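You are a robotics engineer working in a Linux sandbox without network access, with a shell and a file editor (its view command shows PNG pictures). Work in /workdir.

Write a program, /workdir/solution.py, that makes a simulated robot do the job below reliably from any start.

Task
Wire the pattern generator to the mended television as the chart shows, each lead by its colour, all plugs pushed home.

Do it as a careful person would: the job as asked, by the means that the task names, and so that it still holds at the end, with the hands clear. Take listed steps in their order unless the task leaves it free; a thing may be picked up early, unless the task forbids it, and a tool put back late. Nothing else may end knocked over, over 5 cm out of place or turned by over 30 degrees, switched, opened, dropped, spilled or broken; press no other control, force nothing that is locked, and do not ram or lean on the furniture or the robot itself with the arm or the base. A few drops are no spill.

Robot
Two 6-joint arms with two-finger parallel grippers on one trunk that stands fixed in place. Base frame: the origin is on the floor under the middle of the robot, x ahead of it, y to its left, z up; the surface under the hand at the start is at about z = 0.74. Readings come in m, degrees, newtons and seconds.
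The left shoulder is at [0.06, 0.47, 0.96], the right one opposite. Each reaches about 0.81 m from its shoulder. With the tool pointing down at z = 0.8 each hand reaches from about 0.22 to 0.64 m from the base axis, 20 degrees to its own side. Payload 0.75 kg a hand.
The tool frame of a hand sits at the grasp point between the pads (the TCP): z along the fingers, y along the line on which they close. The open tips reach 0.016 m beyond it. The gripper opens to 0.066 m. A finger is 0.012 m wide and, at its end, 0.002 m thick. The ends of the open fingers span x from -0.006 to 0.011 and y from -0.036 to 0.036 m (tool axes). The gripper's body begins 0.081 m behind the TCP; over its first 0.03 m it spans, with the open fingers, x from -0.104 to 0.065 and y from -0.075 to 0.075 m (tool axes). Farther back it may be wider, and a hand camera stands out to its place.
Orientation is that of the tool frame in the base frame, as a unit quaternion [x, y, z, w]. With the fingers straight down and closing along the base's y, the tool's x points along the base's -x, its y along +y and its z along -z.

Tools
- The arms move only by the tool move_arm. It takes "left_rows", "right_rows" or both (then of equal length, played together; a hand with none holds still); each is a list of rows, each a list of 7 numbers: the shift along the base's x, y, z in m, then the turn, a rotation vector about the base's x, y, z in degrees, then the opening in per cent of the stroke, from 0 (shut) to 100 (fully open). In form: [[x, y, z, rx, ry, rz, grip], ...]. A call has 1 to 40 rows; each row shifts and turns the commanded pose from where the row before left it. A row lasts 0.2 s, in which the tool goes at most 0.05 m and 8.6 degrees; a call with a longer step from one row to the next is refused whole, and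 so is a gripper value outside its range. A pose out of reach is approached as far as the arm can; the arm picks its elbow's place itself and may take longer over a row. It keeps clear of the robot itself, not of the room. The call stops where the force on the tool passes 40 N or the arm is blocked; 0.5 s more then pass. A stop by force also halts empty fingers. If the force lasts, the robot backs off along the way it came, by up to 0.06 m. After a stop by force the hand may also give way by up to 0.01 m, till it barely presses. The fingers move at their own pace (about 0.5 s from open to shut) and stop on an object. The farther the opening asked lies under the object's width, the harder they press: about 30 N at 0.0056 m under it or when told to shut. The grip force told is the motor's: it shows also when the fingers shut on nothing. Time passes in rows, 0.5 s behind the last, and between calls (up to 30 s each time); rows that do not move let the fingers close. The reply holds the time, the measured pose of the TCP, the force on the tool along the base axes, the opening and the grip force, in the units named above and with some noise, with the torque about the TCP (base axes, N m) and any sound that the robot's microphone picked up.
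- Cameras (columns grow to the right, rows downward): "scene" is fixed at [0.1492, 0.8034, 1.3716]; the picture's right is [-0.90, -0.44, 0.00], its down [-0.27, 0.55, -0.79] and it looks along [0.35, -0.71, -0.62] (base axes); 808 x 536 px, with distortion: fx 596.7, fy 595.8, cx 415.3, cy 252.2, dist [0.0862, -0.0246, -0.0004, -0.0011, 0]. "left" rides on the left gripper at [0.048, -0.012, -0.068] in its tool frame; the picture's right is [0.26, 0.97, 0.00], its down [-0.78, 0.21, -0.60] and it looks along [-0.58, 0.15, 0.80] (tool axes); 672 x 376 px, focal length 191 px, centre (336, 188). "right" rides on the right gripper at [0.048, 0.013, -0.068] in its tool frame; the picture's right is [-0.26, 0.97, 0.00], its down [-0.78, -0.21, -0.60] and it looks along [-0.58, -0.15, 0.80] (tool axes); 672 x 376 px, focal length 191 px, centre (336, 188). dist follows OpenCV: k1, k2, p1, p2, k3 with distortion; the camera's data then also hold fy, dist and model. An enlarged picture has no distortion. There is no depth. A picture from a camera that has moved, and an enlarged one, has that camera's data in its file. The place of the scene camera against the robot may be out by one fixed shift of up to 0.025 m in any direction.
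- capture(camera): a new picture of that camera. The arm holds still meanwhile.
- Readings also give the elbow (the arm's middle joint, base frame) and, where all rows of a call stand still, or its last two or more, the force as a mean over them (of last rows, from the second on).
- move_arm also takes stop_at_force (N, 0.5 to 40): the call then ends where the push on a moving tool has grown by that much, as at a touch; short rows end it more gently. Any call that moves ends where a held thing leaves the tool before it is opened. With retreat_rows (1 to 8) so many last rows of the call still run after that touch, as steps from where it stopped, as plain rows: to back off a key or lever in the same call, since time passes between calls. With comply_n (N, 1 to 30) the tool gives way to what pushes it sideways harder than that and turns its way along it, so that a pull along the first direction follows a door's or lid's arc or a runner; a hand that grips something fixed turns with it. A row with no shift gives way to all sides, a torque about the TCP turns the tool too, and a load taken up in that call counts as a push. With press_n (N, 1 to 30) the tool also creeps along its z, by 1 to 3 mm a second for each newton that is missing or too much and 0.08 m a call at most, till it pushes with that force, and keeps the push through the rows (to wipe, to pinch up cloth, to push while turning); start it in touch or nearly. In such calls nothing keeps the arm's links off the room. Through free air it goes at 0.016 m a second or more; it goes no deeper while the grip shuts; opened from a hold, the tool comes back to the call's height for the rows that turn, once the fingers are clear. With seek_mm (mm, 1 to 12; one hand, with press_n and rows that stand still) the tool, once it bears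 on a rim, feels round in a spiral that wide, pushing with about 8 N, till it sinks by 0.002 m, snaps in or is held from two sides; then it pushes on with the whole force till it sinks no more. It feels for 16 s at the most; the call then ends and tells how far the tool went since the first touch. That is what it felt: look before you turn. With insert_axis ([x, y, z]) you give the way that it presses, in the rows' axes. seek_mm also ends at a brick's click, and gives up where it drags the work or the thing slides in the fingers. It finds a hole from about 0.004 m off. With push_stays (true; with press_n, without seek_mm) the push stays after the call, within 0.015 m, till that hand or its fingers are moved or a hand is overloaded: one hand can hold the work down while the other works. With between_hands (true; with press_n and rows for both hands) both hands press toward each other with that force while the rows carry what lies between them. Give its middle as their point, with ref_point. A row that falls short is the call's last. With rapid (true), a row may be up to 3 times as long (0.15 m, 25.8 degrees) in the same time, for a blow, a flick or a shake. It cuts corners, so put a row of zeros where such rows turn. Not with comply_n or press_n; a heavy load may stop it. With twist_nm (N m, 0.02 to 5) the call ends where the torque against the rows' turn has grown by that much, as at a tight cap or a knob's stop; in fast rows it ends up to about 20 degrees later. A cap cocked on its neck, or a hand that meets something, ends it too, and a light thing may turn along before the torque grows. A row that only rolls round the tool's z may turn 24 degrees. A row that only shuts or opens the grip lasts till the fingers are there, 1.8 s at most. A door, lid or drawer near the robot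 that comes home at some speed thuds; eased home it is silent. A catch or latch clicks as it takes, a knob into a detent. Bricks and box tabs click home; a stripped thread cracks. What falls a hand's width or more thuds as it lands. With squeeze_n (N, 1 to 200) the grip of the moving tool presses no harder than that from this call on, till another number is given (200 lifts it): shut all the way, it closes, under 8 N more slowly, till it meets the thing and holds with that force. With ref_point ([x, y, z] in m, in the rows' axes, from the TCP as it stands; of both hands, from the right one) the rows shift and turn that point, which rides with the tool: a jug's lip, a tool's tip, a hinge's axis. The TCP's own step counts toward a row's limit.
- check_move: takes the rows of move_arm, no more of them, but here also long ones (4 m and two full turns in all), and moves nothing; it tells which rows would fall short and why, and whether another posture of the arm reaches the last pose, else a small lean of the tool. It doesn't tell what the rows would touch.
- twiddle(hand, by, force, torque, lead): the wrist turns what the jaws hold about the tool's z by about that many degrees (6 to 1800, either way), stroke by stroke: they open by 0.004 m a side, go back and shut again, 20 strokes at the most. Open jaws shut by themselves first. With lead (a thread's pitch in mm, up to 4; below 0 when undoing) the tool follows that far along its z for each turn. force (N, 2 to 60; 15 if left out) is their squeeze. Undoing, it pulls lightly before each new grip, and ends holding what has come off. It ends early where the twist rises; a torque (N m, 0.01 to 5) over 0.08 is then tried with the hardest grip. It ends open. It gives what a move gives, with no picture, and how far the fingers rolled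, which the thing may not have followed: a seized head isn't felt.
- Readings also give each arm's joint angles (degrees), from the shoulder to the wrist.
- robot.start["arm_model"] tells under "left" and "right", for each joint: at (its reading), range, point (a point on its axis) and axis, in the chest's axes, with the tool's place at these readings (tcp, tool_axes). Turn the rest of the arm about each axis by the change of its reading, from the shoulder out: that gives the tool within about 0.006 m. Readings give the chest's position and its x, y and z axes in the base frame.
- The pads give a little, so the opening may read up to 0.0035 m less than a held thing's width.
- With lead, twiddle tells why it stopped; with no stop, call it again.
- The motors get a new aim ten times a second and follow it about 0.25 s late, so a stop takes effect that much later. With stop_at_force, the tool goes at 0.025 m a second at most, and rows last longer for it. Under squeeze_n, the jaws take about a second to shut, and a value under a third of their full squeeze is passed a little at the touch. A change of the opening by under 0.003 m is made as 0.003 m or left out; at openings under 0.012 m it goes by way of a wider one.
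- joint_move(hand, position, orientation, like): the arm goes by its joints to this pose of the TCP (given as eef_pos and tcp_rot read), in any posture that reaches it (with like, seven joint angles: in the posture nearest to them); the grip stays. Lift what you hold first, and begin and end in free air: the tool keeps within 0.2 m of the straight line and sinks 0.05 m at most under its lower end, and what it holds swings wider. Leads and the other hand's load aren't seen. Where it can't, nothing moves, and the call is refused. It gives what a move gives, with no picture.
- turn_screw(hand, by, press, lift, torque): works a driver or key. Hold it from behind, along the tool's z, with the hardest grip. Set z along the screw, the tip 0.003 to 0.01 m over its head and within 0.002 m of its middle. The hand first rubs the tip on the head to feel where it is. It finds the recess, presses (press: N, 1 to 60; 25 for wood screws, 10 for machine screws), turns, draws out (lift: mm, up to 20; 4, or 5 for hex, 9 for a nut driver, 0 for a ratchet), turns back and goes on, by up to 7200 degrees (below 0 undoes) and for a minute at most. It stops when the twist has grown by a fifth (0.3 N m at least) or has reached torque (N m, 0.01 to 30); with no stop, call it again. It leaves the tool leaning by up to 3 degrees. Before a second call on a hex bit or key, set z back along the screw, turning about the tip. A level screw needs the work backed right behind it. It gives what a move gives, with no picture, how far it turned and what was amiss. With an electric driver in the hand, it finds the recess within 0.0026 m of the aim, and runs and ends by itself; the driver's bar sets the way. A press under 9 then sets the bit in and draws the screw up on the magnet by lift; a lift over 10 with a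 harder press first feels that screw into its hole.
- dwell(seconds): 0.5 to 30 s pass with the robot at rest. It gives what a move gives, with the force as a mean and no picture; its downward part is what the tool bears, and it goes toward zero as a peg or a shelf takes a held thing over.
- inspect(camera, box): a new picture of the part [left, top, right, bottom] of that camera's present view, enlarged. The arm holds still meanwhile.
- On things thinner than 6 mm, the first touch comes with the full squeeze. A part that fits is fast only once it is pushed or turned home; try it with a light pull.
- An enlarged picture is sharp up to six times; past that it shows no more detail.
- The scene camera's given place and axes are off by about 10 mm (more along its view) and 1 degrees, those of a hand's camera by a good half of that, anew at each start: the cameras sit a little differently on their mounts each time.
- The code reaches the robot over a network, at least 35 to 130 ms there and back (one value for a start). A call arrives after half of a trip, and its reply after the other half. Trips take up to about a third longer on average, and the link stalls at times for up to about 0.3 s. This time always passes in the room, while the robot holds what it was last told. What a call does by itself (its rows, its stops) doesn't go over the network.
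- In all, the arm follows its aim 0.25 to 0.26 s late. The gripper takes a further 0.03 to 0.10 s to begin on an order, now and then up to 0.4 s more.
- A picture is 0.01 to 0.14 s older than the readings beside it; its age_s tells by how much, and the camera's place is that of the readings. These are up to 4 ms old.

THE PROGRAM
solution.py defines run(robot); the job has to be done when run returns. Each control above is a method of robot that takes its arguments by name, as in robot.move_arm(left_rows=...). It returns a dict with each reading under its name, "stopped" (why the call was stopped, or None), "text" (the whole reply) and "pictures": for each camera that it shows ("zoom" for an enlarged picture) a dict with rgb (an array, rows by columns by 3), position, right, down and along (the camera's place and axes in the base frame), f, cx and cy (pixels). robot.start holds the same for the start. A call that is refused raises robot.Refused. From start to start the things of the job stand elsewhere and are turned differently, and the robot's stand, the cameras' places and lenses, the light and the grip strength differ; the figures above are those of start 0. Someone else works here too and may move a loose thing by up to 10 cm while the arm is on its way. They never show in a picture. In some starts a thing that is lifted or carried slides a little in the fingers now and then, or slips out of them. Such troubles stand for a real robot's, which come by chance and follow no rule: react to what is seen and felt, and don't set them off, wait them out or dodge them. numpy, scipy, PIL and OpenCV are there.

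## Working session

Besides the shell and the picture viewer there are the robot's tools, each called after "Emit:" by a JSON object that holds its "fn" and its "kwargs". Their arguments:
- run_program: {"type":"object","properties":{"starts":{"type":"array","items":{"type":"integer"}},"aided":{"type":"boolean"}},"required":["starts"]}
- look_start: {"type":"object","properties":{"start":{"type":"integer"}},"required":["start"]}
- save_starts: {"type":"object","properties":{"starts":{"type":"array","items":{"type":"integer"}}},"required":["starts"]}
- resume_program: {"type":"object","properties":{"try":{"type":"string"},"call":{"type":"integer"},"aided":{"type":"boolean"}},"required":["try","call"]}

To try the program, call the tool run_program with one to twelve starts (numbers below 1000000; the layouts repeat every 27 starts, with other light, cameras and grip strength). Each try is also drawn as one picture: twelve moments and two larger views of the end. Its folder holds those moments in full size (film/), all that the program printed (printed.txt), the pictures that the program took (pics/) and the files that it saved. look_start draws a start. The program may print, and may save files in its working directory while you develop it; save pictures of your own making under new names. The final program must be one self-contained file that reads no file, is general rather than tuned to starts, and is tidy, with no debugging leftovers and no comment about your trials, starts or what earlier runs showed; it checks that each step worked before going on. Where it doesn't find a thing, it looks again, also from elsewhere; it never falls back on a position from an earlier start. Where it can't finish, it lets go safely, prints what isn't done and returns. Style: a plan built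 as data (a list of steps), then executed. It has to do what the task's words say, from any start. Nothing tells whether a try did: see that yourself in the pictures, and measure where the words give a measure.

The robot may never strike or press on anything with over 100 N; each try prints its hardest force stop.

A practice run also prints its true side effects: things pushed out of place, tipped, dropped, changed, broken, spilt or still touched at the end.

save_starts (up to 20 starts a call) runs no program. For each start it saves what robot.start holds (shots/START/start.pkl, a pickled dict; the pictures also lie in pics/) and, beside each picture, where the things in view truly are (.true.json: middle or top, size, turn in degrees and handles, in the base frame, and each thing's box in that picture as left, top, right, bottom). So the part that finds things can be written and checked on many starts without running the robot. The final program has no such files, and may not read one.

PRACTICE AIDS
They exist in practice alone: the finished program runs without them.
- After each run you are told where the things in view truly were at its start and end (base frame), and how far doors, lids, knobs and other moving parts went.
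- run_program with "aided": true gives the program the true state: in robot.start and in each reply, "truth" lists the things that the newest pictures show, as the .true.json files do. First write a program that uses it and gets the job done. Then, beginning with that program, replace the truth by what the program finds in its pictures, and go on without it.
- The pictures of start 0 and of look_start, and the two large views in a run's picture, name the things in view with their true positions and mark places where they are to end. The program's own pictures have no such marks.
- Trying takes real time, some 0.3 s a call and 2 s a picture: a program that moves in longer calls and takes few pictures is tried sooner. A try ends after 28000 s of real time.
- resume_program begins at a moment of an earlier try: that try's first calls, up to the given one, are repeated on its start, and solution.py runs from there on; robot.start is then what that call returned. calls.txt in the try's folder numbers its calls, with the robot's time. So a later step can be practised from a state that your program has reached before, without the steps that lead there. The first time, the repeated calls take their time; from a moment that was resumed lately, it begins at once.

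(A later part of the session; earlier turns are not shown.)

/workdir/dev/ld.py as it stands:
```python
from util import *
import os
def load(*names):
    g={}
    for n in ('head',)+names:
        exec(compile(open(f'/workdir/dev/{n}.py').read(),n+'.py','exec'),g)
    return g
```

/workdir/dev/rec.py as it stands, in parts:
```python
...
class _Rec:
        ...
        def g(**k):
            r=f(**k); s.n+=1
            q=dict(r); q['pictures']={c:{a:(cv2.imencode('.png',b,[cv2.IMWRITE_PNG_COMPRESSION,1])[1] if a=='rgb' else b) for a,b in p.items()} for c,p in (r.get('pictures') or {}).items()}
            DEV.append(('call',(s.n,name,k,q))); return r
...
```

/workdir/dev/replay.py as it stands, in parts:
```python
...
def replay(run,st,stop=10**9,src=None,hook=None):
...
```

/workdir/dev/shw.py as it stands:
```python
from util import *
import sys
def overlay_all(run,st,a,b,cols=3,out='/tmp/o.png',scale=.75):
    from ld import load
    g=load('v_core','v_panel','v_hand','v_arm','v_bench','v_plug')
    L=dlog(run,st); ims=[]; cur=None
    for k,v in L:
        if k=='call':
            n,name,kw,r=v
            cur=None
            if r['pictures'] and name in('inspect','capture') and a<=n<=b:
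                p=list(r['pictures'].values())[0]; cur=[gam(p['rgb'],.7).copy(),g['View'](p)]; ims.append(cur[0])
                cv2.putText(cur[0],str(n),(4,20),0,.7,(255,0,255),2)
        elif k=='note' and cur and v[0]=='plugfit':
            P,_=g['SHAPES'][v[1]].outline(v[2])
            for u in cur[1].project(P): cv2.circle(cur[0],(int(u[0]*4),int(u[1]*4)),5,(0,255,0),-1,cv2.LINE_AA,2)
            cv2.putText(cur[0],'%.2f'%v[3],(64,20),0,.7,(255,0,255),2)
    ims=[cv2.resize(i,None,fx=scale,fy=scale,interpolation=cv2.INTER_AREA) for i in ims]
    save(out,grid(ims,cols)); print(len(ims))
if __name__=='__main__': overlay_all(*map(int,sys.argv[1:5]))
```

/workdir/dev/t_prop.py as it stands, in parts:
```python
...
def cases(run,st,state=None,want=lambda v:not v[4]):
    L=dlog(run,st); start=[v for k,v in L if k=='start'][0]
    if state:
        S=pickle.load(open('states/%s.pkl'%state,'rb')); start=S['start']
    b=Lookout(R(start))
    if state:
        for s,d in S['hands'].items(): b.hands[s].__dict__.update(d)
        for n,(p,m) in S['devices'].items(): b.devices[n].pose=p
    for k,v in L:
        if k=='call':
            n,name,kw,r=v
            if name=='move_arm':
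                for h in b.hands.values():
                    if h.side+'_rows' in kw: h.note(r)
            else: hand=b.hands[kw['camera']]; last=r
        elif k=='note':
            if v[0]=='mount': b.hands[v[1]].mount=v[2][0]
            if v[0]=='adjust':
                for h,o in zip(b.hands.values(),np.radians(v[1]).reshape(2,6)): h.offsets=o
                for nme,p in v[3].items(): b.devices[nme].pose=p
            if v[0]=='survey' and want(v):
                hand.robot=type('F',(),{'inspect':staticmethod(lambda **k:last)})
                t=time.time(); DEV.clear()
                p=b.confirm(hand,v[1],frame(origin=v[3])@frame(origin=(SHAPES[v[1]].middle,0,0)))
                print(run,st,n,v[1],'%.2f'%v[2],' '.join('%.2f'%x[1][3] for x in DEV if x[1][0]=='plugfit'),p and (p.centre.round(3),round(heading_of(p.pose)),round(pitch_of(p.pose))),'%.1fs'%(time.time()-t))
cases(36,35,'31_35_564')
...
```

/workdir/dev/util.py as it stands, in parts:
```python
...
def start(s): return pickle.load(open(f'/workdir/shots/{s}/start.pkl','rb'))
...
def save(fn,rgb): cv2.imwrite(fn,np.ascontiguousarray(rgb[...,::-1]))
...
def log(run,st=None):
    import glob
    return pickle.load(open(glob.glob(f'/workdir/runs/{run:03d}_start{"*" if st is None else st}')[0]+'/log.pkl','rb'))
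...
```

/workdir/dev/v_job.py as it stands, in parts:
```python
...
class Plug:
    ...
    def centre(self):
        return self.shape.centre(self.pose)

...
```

```bash
cd /workdir/dev && python tr.py 38 32 0 2000 match strain push advance plugfit survey 2>/dev/null | cut -c1-150 | grep -B7 -A5 "STOP [^N]"; echo; python tr.py 38 32 595 640 match strain advance survey 2>/dev/null | cut -c1-150; echo;  python tr.py 38 41 150 290 match strain push advance plugfit survey | cut -c1-150
```

```text
566 taken 0.0104 0.0104 back32.2 bite2.7 y-0.5 tilt-0.8 yaw0.9
575 HOLD the white lead in LEFT of the television right tilt21 roll0 back34 raised0.0 bite4.8 open22 False
585 down 0.8 [0.3 0.6 0.8] [0.1 -0.1 -0.1] [-1 -1 8]
589 taken 0.0104 0.0104 back34.5 bite4.1 y-0.2 tilt22.5 yaw-0.3
595 measure [-26.9 0.2 0.9] [-0.2 -0.1 -0.2] back34.3 bite3.6 y-0.2 tilt22.1 yaw-0.2
601 measure [-7.0 0.9 1.0] [0.1 -1.5 -0.3] back34.5 bite3.9 y-0.1 tilt20.7 yaw0.2
612 measure [10.1 -5.4 2.0] [-0.2 1.8 1.7] back34.4 bite3.8 y-0.1 tilt21.5 yaw-0.6
614 STOP stopped in row 3 (right hand): the force on the tool passed its limit at 40 N (the readings are None
617 measure [-18.8 12.9 -7.7] [-0.2 3.1 -0.8] back36.5 bite2.3 y-0.1 tilt25.6 yaw-0.3
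623 measure [-8.0 0.6 0.5] [0.0 0.1 -0.2] back36.5 bite2.2 y-0.1 tilt25.1 yaw-0.3
631 STOP None snap
637 !! check 0.93 [14.2  0.6  0. ] -0.3 True
641 HOLD the white lead in LEFT of the generator left tilt0 roll16 back32 raised0.0 bite4.2 open19 False

595  fit 0.97
595 measure [-26.9 0.2 0.9] [-0.2 -0.1 -0.2] back34.3 bite3.6 y-0.2 tilt22.1 yaw-0.2
601  fit 0.94
601 measure [-7.0 0.9 1.0] [0.1 -1.5 -0.3] back34.5 bite3.9 y-0.1 tilt20.7 yaw0.2
606 push 3 [3.8 0.3 -0.0] ('', array([-6., -3.,  2.]), array([-0.3, -0.1,  0.4]))
607 push 6 [6.4 0.2 0.0] ('', array([-8., -4.,  1.]), array([-0.2, -0.1,  0.6]))
608 push 9 [8.2 0.2 0.1] ('', array([-10.,  -2.,   1.]), array([-0.3, -0.2,  1. ]))
609 push 12 [10.2 0.4 -0.0] ('', array([-15.,  -4.,   0.]), array([-0.3, -0.3,  0.9]))
612  fit 0.79
612 measure [10.1 -5.4 2.0] [-0.2 1.8 1.7] back34.4 bite3.8 y-0.1 tilt21.5 yaw-0.6
614 STOP stopped in row 3 (right hand): the force on the tool passed its limit at 40 N (the readings are None
617  fit 0.97
617 measure [-18.8 12.9 -7.7] [-0.2 3.1 -0.8] back36.5 bite2.3 y-0.1 tilt25.6 yaw-0.3
623  fit 0.99
623 measure [-8.0 0.6 0.5] [0.0 0.1 -0.2] back36.5 bite2.2 y-0.1 tilt25.1 yaw-0.3
628 push 3 [4.5 0.3 -0.2] ('', array([-4., -0.,  1.]), array([-0.1, -0.3,  0.2]))
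629 push 6 [7.9 0.4 -0.3] ('', array([-7., -1.,  1.]), array([ 0.2, -0.5,  0.5]))
630 push 9 [10.2 0.4 -0.1] ('', array([-13.,  -4.,   2.]), array([-0.1, -0.5,  0.7]))
631 STOP None snap
631 push 12 [14.0 0.6 -0.4] ('snap', array([-15.,  -5.,   0.]), array([-0. , -0.6,  0.6]))
637  fit 0.93
637 !! check 0.93 [14.2  0.6  0. ] -0.3 True

159 down 1.3 [0.8 0.9 1.2] [0.2 -0.1 0.6] [-4 1 10]
163 taken 0.0101 0.0101 back30.7 bite3.0 y0.1 tilt19.4 yaw-0.2
169 measure [-25.8 0.5 2.5] [0.2 -3.8 0.5] back30.6 bite2.3 y-0.1 tilt15.3 yaw-0.7
180 HOLD the red lead in RIGHT of the generator left tilt30 roll0 back34 raised0.0 bite4.4 open22 False
191 down 1.1 [-0.0 -0.4 1.1] [-0.1 0.0 -0.1] [-8 6 11]
196 taken 0.0101 0.0101 back33.4 bite1.3 y0.1 tilt28.4 yaw-0.2
205 HOLD the red lead in RIGHT of the generator left tilt30 roll0 back34 raised0.0 bite4.4 open22 False
215 down 1.2 [0.3 0.1 1.2] [-0.1 0.0 -0.1] [-7 7 9]
219 taken 0.0101 0.0101 back32.6 bite1.2 y0.1 tilt28.5 yaw-0.1
228 HOLD the red lead in RIGHT of the generator left tilt30 roll0 back34 raised0.0 bite4.4 open22 False
240 down 1.3 [0.4 -1.0 1.3] [-0.1 -0.1 -0.4] [-6 5 10]
244 taken 0.0101 0.0101 back34.0 bite1.5 y0.1 tilt28.7 yaw0.0
250 measure [-26.6 0.6 1.1] [0.2 0.2 0.7] back33.9 bite1.1 y0.0 tilt28.5 yaw-0.4
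258 !! its plug hasn't gone into the socket
262 HOLD the yellow lead in VIDEO of the television right tilt30 roll0 back34 raised0.0 bite4.4 open22 False
273 down 0.9 [-0.2 -0.2 0.9] [-0.2 0.1 0.1] [-6 -8 12]
278 taken 0.0109 0.0109 back33.4 bite3.2 y-0.1 tilt30.2 yaw-0.1
284 measure [-26.5 -0.9 1.4] [-0.6 0.4 0.2] back33.3 bite3.0 y0.1 tilt30.6 yaw-0.4
290 measure [-7.2 -0.3 0.8] [-0.0 -1.3 -0.9] back33.3 bite2.9 y-0.0 tilt29.2 yaw0.6
```

```bash
cd /workdir/dev && cat t_down.py; python tr.py 38 41 590 680 match strain push advance plugfit survey | cut -c1-150 | head -8; python t_down.py 38 41:191 41:215 | cut -c1-120; python shw.py 38 41 179 196
```

```text
from tr import *
run=int(sys.argv[1])
for a in sys.argv[2:]:
    st,n0=map(int,a.split(':')); side=None; out=[]
    for k,v in log(run,st):
        if k=='call' and n0<v[0]<n0+17 and v[1]=='move_arm':
            side=list(v[2])[0][:-5]; r=v[3]; out.append('%.1f/%.0f'%(r[side+'_eef_pos'][2]*1e3-740,r[side+'_ft_force'][2])+('G' if v[2][side+'_rows'][0][6]==0 else ''))
    print(a,*out[4:13])
595 !! check 0.94 [ 8.9 -0.4  0. ] -0.3 True
598 HOLD the white lead in LEFT of the television right tilt25 roll-10 back34 raised0.0 bite3.1 open22 False
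608 down 2.3 [0.7 0.3 2.2] [0.1 -0.2 -0.1] [1 1 10]
612 taken 0.0105 0.0105 back34.1 bite1.6 y-0.0 tilt25.5 yaw0.1
618 measure [-26.2 -0.5 3.2] [-0.4 0.1 -0.1] back34.1 bite1.6 y-0.0 tilt25.5 yaw0.0
624 measure [-7.9 0.1 0.1] [-0.1 -0.3 0.4] back34.1 bite1.7 y-0.0 tilt25.3 yaw-0.0
635 measure [8.6 0.2 -0.4] [-0.0 -0.3 0.2] back34.2 bite1.8 y0.0 tilt25.0 yaw-0.2
640 !! check 0.92 [8.4 0.2 0. ] -0.2 False
41:191 61.2/-5G 36.7/3G 22.9/3G 17.6/3G 17.1/3 71.2/-5 83.5/-6 71.2/2 39.1/3
41:215 36.9/3G 24.2/3G 17.1/2G 15.6/3 68.9/-6 84.8/-4 70.7/3 39.4/4
4
```

View /tmp/o.png

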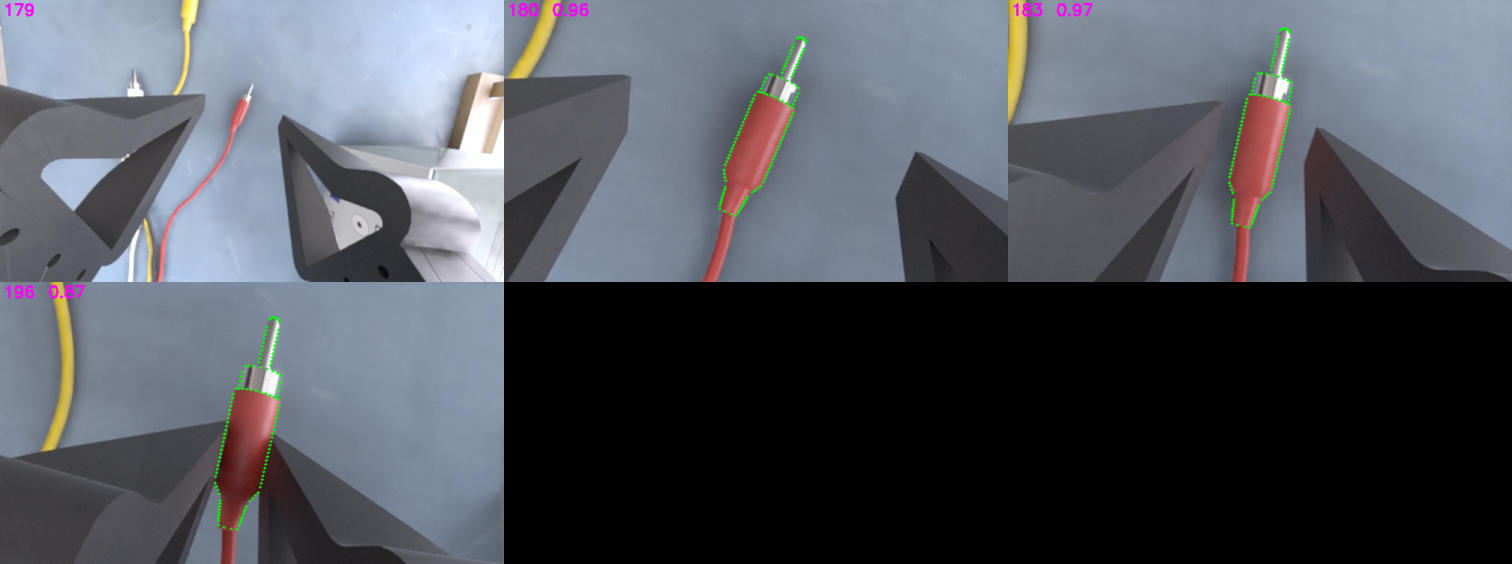

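```bash
cd /workdir/dev && cat > t_bite.py <<'E'
from tr import *
import glob,re
def parts(H):
    a,t=H[:3,0],H[:3,3]; back=t[0]/a[0]; c=t-back*a
    return back*1e3,16-c[2]*1e3,np.degrees(np.arcsin(a[2]))
rows=[]
for d in sorted(glob.glob('/workdir/runs/03[18]_*'))+sorted(glob.glob('/workdir/runs/02[0-9]_*')):
    run,st=map(int,re.findall(r'(\d+)_start(\d+)',d)[0]); cur=None
    try: L=log(run,st)
    except Exception: continue
    for k,v in L:
        if k=='call': n=v[0]
        if k!='note': continue
        if v[0]=='hold': cur=dict(id=(run,st,n),name=v[1].split()[1][0]+v[2][0],plan=v[3]['bite']*1e3,firm=v[3]['firm'],roll=v[3]['roll'],m=[]); rows.append(cur)
        if cur is None: continue
        if v[0]=='down': cur['down']=v[1]*1e3
        if v[0]=='taken' and v[3] is not None: cur['t']=parts(v[3]); cur['w']=v[2]*1e3
        if v[0]=='measure': cur['m'].append((v[1][0,3]*1e3,*parts(v[2])))
        if v[0]=='trouble': cur['tr']=v[1][:30]; cur=None
R=[r for r in rows if r['firm'] and 't' in r]
print(len(R))
for r in sorted(R,key=lambda r:r['t'][1])[:26]:
    print(r['id'],r['name'],'roll',r['roll'],'exp %.1f got %.1f w%.1f tilt%.0f'%(r['plan']-r['down'],r['t'][1],r['w'],r['t'][2]),'|',' '.join('d%.0f:b%.1f,t%.0f'%(m[0],m[2],m[3]) for m in r['m'][:3]),r.get('tr',''))
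import collections
for c in 'rywb': print(c,np.mean([r['t'][1]-r['plan']+r['down'] for r in R if r['name'][0]==c]).round(2),np.std([r['t'][1]-r['plan']+r['down'] for r in R if r['name'][0]==c]).round(2))
E
python t_bite.py
```

```text
174
(31, 42, 168) yl roll -10 exp 0.3 got -0.4 w10.3 tilt20 |  
(38, 44, 81) rl roll -10 exp 1.3 got 0.1 w10.7 tilt24 |  
(31, 29, 223) rr roll 10 exp 1.9 got 0.3 w10.7 tilt25 |  
(38, 32, 185) rr roll 10 exp 0.6 got 0.7 w10.3 tilt24 |  
(31, 34, 515) wr roll -5 exp 1.0 got 0.7 w11.0 tilt26 |  
(31, 29, 138) rl roll -10 exp 2.1 got 0.8 w10.7 tilt24 |  
(38, 39, 75) yl roll -10 exp 1.7 got 0.8 w10.6 tilt24 |  
(31, 48, 68) rr roll 10 exp 0.5 got 0.9 w10.6 tilt24 |  
(31, 31, 590) yr roll 10 exp 1.4 got 0.9 w10.5 tilt25 |  
(31, 38, 314) br roll -10 exp 0.7 got 1.1 w12.3 tilt29 |  
(38, 41, 205) rl roll 0 exp 3.2 got 1.2 w10.1 tilt29 |  
(31, 31, 100) bl roll 0 exp 1.2 got 1.3 w12.6 tilt29 |  
(31, 48, 244) rl roll -10 exp 1.5 got 1.3 w10.9 tilt25 |  
(31, 38, 753) wl roll 0 exp 2.0 got 1.3 w10.2 tilt24 |  
(38, 41, 180) rl roll 0 exp 3.3 got 1.3 w10.1 tilt28 |  
(38, 39, 167) rl roll -10 exp 1.7 got 1.4 w10.6 tilt25 |  
(38, 41, 327) bl roll 0 exp 4.6 got 1.4 w11.7 tilt34 | d-27:b1.4,t33 d-8:b1.4,t34 d6:b1.4,t32 
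(38, 41, 228) rl roll 0 exp 3.0 got 1.5 w10.1 tilt29 | d-27:b1.1,t29 its plug hasn't gone into the 
(38, 41, 598) wr roll -10 exp 0.8 got 1.6 w10.5 tilt25 | d-26:b1.6,t26 d-8:b1.7,t25 d9:b1.8,t25 
(38, 44, 1038) wl roll 10 exp 1.5 got 1.6 w10.3 tilt26 | d-28:b1.8,t26 d-6:b1.9,t26 d9:b2.0,t26 
(38, 33, 285) rr roll 5 exp 1.9 got 1.6 w10.5 tilt30 | d-25:b1.4,t30 d-8:b1.5,t29 d8:b1.2,t30 
(38, 32, 421) yr roll 0 exp 2.7 got 1.6 w10.3 tilt29 | d-26:b2.0,t29 d-8:b2.4,t30 d9:b2.2,t29 
(31, 31, 392) yl roll 0 exp 3.1 got 1.7 w10.5 tilt30 | d-26:b1.8,t29 d-7:b1.7,t30 d7:b2.3,t30 
(31, 31, 485) rr roll 0 exp 3.2 got 1.7 w10.5 tilt30 | d-23:b1.3,t25 
(38, 36, 253) yl roll 0 exp 3.1 got 1.8 w10.6 tilt29 | d-27:b2.0,t29 d-7:b2.1,t29 d8:b2.0,t28 
(31, 38, 75) rl roll 0 exp 3.2 got 1.8 w10.7 tilt30 | d-28:b2.0,t30 d-7:b1.9,t30 d10:b1.6,t30 
r -0.77 0.7
y -0.66 0.5
w -0.32 0.36
b 0.18 0.83
```

```bash
cd /workdir/dev && python - <<'E'
from ld import *
for k,v in log(38,44):
    if k=='call' and 420<=v[0]<=440:
        r=v[3]; s=list(v[2])[0]
        print(v[0],v[1],s if s!='camera' else v[2][s],r.get('t'),r.get('left_eef_pos'),r.get('left_ft_force'),r.get('left_grip_width'),r.get('heard'))
E
ls ../runs/038_start44/film; python - <<'E'
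from PIL import Image
import glob
f=sorted(glob.glob('/workdir/runs/038_start44/film/*'))[5]
i=Image.open(f); print(i.size); w,h=i.size
i.crop((int(w*.2),int(h*.35),int(w*.75),h)).resize((1100,int(1100*(h*.65)/(w*.55))),Image.LANCZOS).save('/tmp/o.png')
E
```

```text
420 move_arm left_rows 621.5 [0.4023, 0.0972, 0.7576] [1.1, -2.3, 10.8] 0.0227 None
421 move_arm left_rows 622.9 [0.4003, 0.095, 0.7583] [-2.9, 1.3, 10.0] 0.0027 None
422 move_arm left_rows 624.4 [0.4007, 0.0967, 0.7663] [6.3, -7.2, -6.8] 0.0027 None
423 move_arm left_rows 625.6 [0.401, 0.0907, 0.7688] [-6.2, 8.1, 1.9] 0.0027 None
424 move_arm left_rows 626.8 [0.3955, 0.0795, 0.7662] [-5.4, 8.8, 2.3] 0.0027 None
425 move_arm left_rows 628.0 [0.3877, 0.0648, 0.766] [-6.8, 8.4, 1.3] 0.0027 None
426 move_arm left_rows 629.1 [0.3885, 0.0593, 0.7657] [-6.3, 8.9, 2.4] 0.0027 None
427 move_arm left_rows 630.7 [0.389, 0.0579, 0.7963] [1.2, -1.5, -6.2] 0.0027 None
428 inspect left None None None None None
429 move_arm left_rows 633.2 [0.3879, 0.0596, 0.7627] [-1.8, 0.0, 4.2] 0.0027 None
430 move_arm left_rows 634.3 [0.3875, 0.0599, 0.7611] [-4.8, 4.9, 1.6] 0.0229 None
431 move_arm left_rows 636.4 [0.3909, 0.0595, 0.8215] [1.1, -1.6, -5.7] 0.0227 None
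432 move_arm left_rows 642.3 [0.3037, 0.4946, 0.9514] [6.2, 0.4, 1.2] 0.0235 None
433 move_arm right_rows 645.1 [0.3034, 0.4946, 0.9513] [5.5, 0.4, 0.0] 0.0235 None
434 capture right None None None None None
435 inspect right None None None None None
436 move_arm right_rows 653.6 [0.303, 0.4946, 0.9511] [4.3, -0.6, -1.2] 0.0235 None
437 capture right None None None None None
438 inspect right None None None None None
439 move_arm right_rows 662.7 [0.3028, 0.4946, 0.9512] [3.1, -0.5, -0.7] 0.0235 None
440 move_arm left_rows 665.7 [0.3051, 0.2953, 0.822] [-3.3, 3.6, 2.1] 0.0496 None
00_0s.png
01_55s.png
02_173s.png
03_270s.png
04_419s.png
05_642s.png
06_996s.png
07_1226s.png
08_1513s.png
09_1867s.png
10_2553s.png
11_2979s.png
(640, 400)
```

View /tmp/o.png

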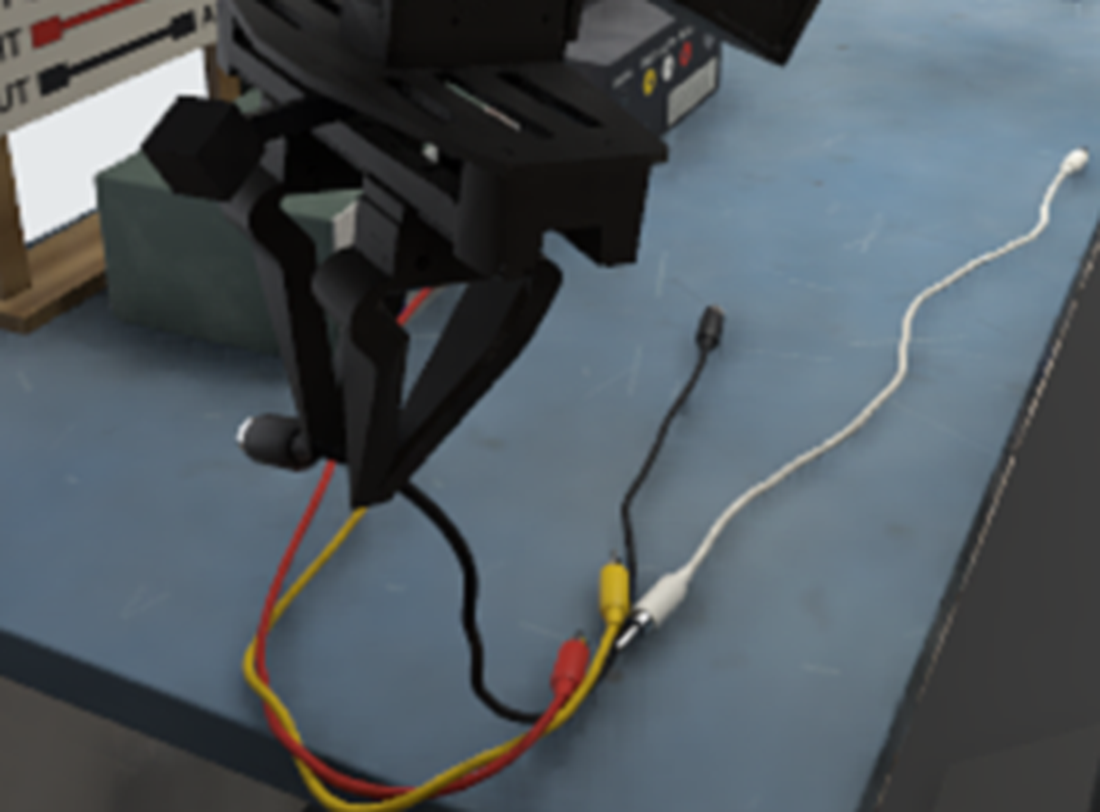

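```bash
cd /workdir/dev && python tr.py 38 44 780 1300 match strain push advance plugfit measure down 2>/dev/null | grep -v "drag\|check" | cut -c1-135 | head -40; python - <<'E'
import pickle,numpy as np
s=pickle.load(open('/workdir/shots/0/start.pkl','rb')); print(s['arm_model']['left']['range'])
E
python tr.py 38 39 690 745 match strain push advance measure down 2>/dev/null | cut -c1-135
```

```text
788 taken 0.0118 0.0118 back26.9 bite7.7 y0.0 tilt3.3 yaw-0.2
797 HOLD the black lead in AERIAL of the television left tilt0 roll0 back28 raised0.0 bite6.8 open23 False
810 taken 0.012 0.012 back27.5 bite6.6 y0.0 tilt11.0 yaw-0.9
832 HOLD the black lead in AERIAL of the television right tilt-20 roll0 back28 raised0.0 bite5.4 open23 False
848 taken 0.012 0.012 back26.8 bite6.5 y-0.1 tilt-23.3 yaw0.3
854 survey black 0.85 [438 78 747] True
858 HOLD the black lead in AERIAL of the television left tilt0 roll0 back28 raised0.0 bite6.8 open23 False
876 taken 0.0118 0.0118 back29.2 bite6.0 y0.1 tilt-0.0 yaw-0.2
882 !! its plug hasn't gone into the socket
888 HOLD the black lead in AERIAL of the television left tilt0 roll8 back28 raised0.0 bite5.6 open23 False
903 taken 0.0122 0.0122 back26.2 bite3.7 y0.2 tilt0.4 yaw-0.6
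915 HOLD the black lead in AERIAL of the television left tilt0 roll0 back28 raised0.0 bite6.8 open23 False
931 taken 0.012 0.012 back27.2 bite6.7 y-0.0 tilt-1.3 yaw-0.6
940 HOLD the black lead in AERIAL of the television left tilt0 roll0 back28 raised0.0 bite6.8 open23 False
956 taken 0.012 0.0118 back28.2 bite6.7 y-0.0 tilt-1.2 yaw-0.6
965 HOLD the black lead in AERIAL of the television left tilt0 roll0 back28 raised0.0 bite6.8 open23 False
981 taken 0.0118 0.0118 back27.4 bite7.0 y-0.1 tilt-1.8 yaw-0.5
987 !! its plug hasn't gone into the socket
990 HOLD the yellow lead in VIDEO of the television left tilt0 roll0 back53 raised4.4 bite1.9 open22 False
999 !! the fingers don't get down beside its plug
1017 !! cord 0.0021 [0.3117 0.2165 0.7422] [0.2699 0.1425 0.7422]
1030 survey white 0.74 [198 -18 746] False
1031 survey white 0.73 [198 90 746] False
1032 survey white 0.69 [364 -214 746] False
1035 survey white 0.73 [266 198 746] True
1038 HOLD the white lead in LEFT of the generator left tilt25 roll10 back34 raised0.0 bite3.1 open22 False
1052 taken 0.0103 0.0103 back34.5 bite1.6 y0.1 tilt25.5 yaw-0.8
1086 !! regrip 0.0053 [-0.9 -0.9  0.8]
1097 STOP None snap
1110 HOLD the red lead in RIGHT of the television left tilt0 roll0 back11 raised0.0 bite6.2 open22 False
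1124 taken 0.0088 0.0086 back8.8 bite2.8 y0.6 tilt1.1 yaw-1.4
1133 HOLD the red lead in RIGHT of the television left tilt0 roll0 back53 raised0.0 bite6.2 open22 False
1147 taken 0.0061 0.0059 back53.1 bite4.6 y-0.1 tilt1.6 yaw3.2
1156 HOLD the red lead in RIGHT of the television left tilt0 roll0 back53 raised0.0 bite6.2 open22 False
1171 taken 0.0059 0.0059 back53.3 bite4.3 y-0.1 tilt0.7 yaw2.7
1181 HOLD the red lead in RIGHT of the television left tilt0 roll0 back32 raised0.0 bite6.2 open18 False
1195 taken 0.0105 0.0105 back31.9 bite3.7 y0.5 tilt1.8 yaw0.5
1201 !! its plug hasn't gone into the socket
1204 HOLD the black lead in AERIAL of the television left tilt0 roll0 back28 raised0.0 bite6.8 open23 False
1219 taken 0.012 0.0118 back27.6 bite7.1 y-0.1 tilt-1.5 yaw-0.8
[[-175.0, 175.0], [-104.0, 70.0], [0.0, 0.0], [2.0, 178.0], [-175.0, 175.0], [-105.0, 126.0], [-175.0, 175.0]]
694  fit 0.91
699  fit 0.83
699 !! check 0.83 [5.2 0.3 0. ] 0.8 False
706 !! regrip 0.0055 [-0.5  1.   1.1]
715 STOP None snap
721  fit 0.84
721 !! check 0.84 [10.4 -0.4  0. ] 4.2 True
724  fit 0.05
724  fit 0.00
724  fit 0.00
724  fit 0.00
724  fit 0.01
724  fit 0.00
724  fit 0.00
724 !! its plug is no longer where it was seen
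728  fit 0.92
731  fit 0.97
731 HOLD the black lead in RF OUT of the generator left tilt30 roll0 back30 raised0.0 bite5.0 open23 False
734  fit 0.97
745  fit 0.89
745 taken 0.0119 0.0119 back30.1 bite4.6 y-0.2 tilt29.4 yaw0.3
```

```bash
cd /workdir/dev && cat > t_spot.py <<'E'
from replay import *
import sys,pickle
def hook(g):
    g['print']=lambda *a,**k:None
    old=g['Handler'].free_spot
    def fs(s,plug,socket,hand,hold):
        r=old(s,plug,socket,hand,hold)
        n=len([1 for k,v in g['DEV'] if k=='call'])
        print(hand.robot.i,str(socket),hand.side,plug.centre.round(3),round(g['heading_of'](plug.pose)),'->',plug.shape.centre(r).round(3),round(g['heading_of'](r)),np.degrees(hand.q).round())
        return r
    g['Handler'].free_spot=fs
replay(int(sys.argv[1]),int(sys.argv[2]),int(sys.argv[3]),hook=hook)
E
time python t_spot.py 38 44 830; python shw.py 38 39 719 728
```

```text
96 the red lead in RIGHT of the generator left [0.472 0.182 0.746] 81 -> [0.435 0.168 0.746] 81 [ 46.  46.  73. -27.  72. -39.]
192 the yellow lead in VIDEO of the generator left [0.476 0.056 0.745] 75 -> [0.357 0.057 0.746] 75 [ 50.  58.  45. -13.  76. -52.]
287 the black lead in RF OUT of the generator left [0.385 0.09  0.747] 89 -> [0.41  0.09  0.747] 89 [ 51.  44.  73.   1.  63. -40.]
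401 the black lead in RF OUT of the generator left [0.412 0.109 0.746] 71 -> [0.412 0.109 0.747] 71 [  51.   52.   59.  -15.   61. -121.]
473 the white lead in LEFT of the television right [ 0.23  -0.269  0.745] -98 -> [ 0.278 -0.286  0.746] -98 [ 39.  14. 129.  15.  49. -54.]
605 the red lead in RIGHT of the television left [0.327 0.31  0.746] -112 -> [0.327 0.31  0.746] -112 [ 32.  12. 128.  -0.  39. 100.]
788 the black lead in AERIAL of the television left [0.431 0.104 0.748] -107 -> [0.431 0.104 0.748] -107 [ 44.  45.  71.  -0.  64. 117.]
810 the black lead in AERIAL of the television left [0.435 0.103 0.75 ] -107 -> [0.435 0.103 0.75 ] -107 [ 44.  45.  71.   0.  65. 117.]
6
real	3m9.650s
user	3m4.309s
sys	0m2.039s
```

View /tmp/o.png

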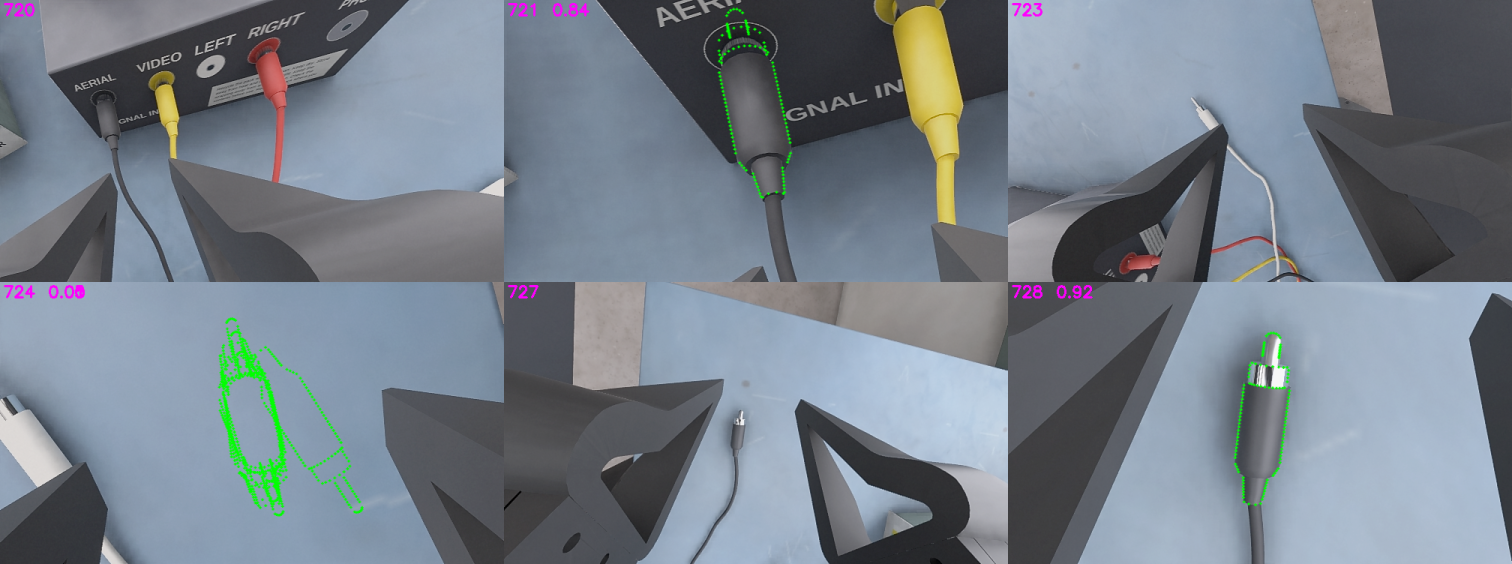

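```bash
cd /workdir/dev && cat sheet.py; python sheet.py 38 28 30 39 40 43
```

```text
from util import *
import sys
run=int(sys.argv[1]); ims=[]
for st in map(int,sys.argv[2:]):
    last=None; n=0; pend=None
    for k,v in log(run,st):
        if k=='call': n=v[0]
        elif k=='note' and v[0]=='clutter': last=v
        elif k=='note' and v[0]=='hold':
            im=gam(np.clip(last[2],0,255).astype(np.uint8),.7)[20:-20,20:-20].transpose(1,0,2)[::-1,::-1].copy(); im=cv2.resize(im,None,fx=1.25,fy=1.25)
            h=v[3]; cv2.putText(im,'%d:%d'%(st,n),(2,12),0,.4,(0,0,0),1); cv2.putText(im,'c%.0f b%.0f'%(h['cost'],h['back']*1e3)+'R'*(h['raised']>0),(2,146),0,.4,(0,0,0),1)
            pend=im if h['cost']>=10 else None
            if pend is not None: ims.append(im)
save('/tmp/o.png',grid(ims,9)); print(len(ims))
12
```

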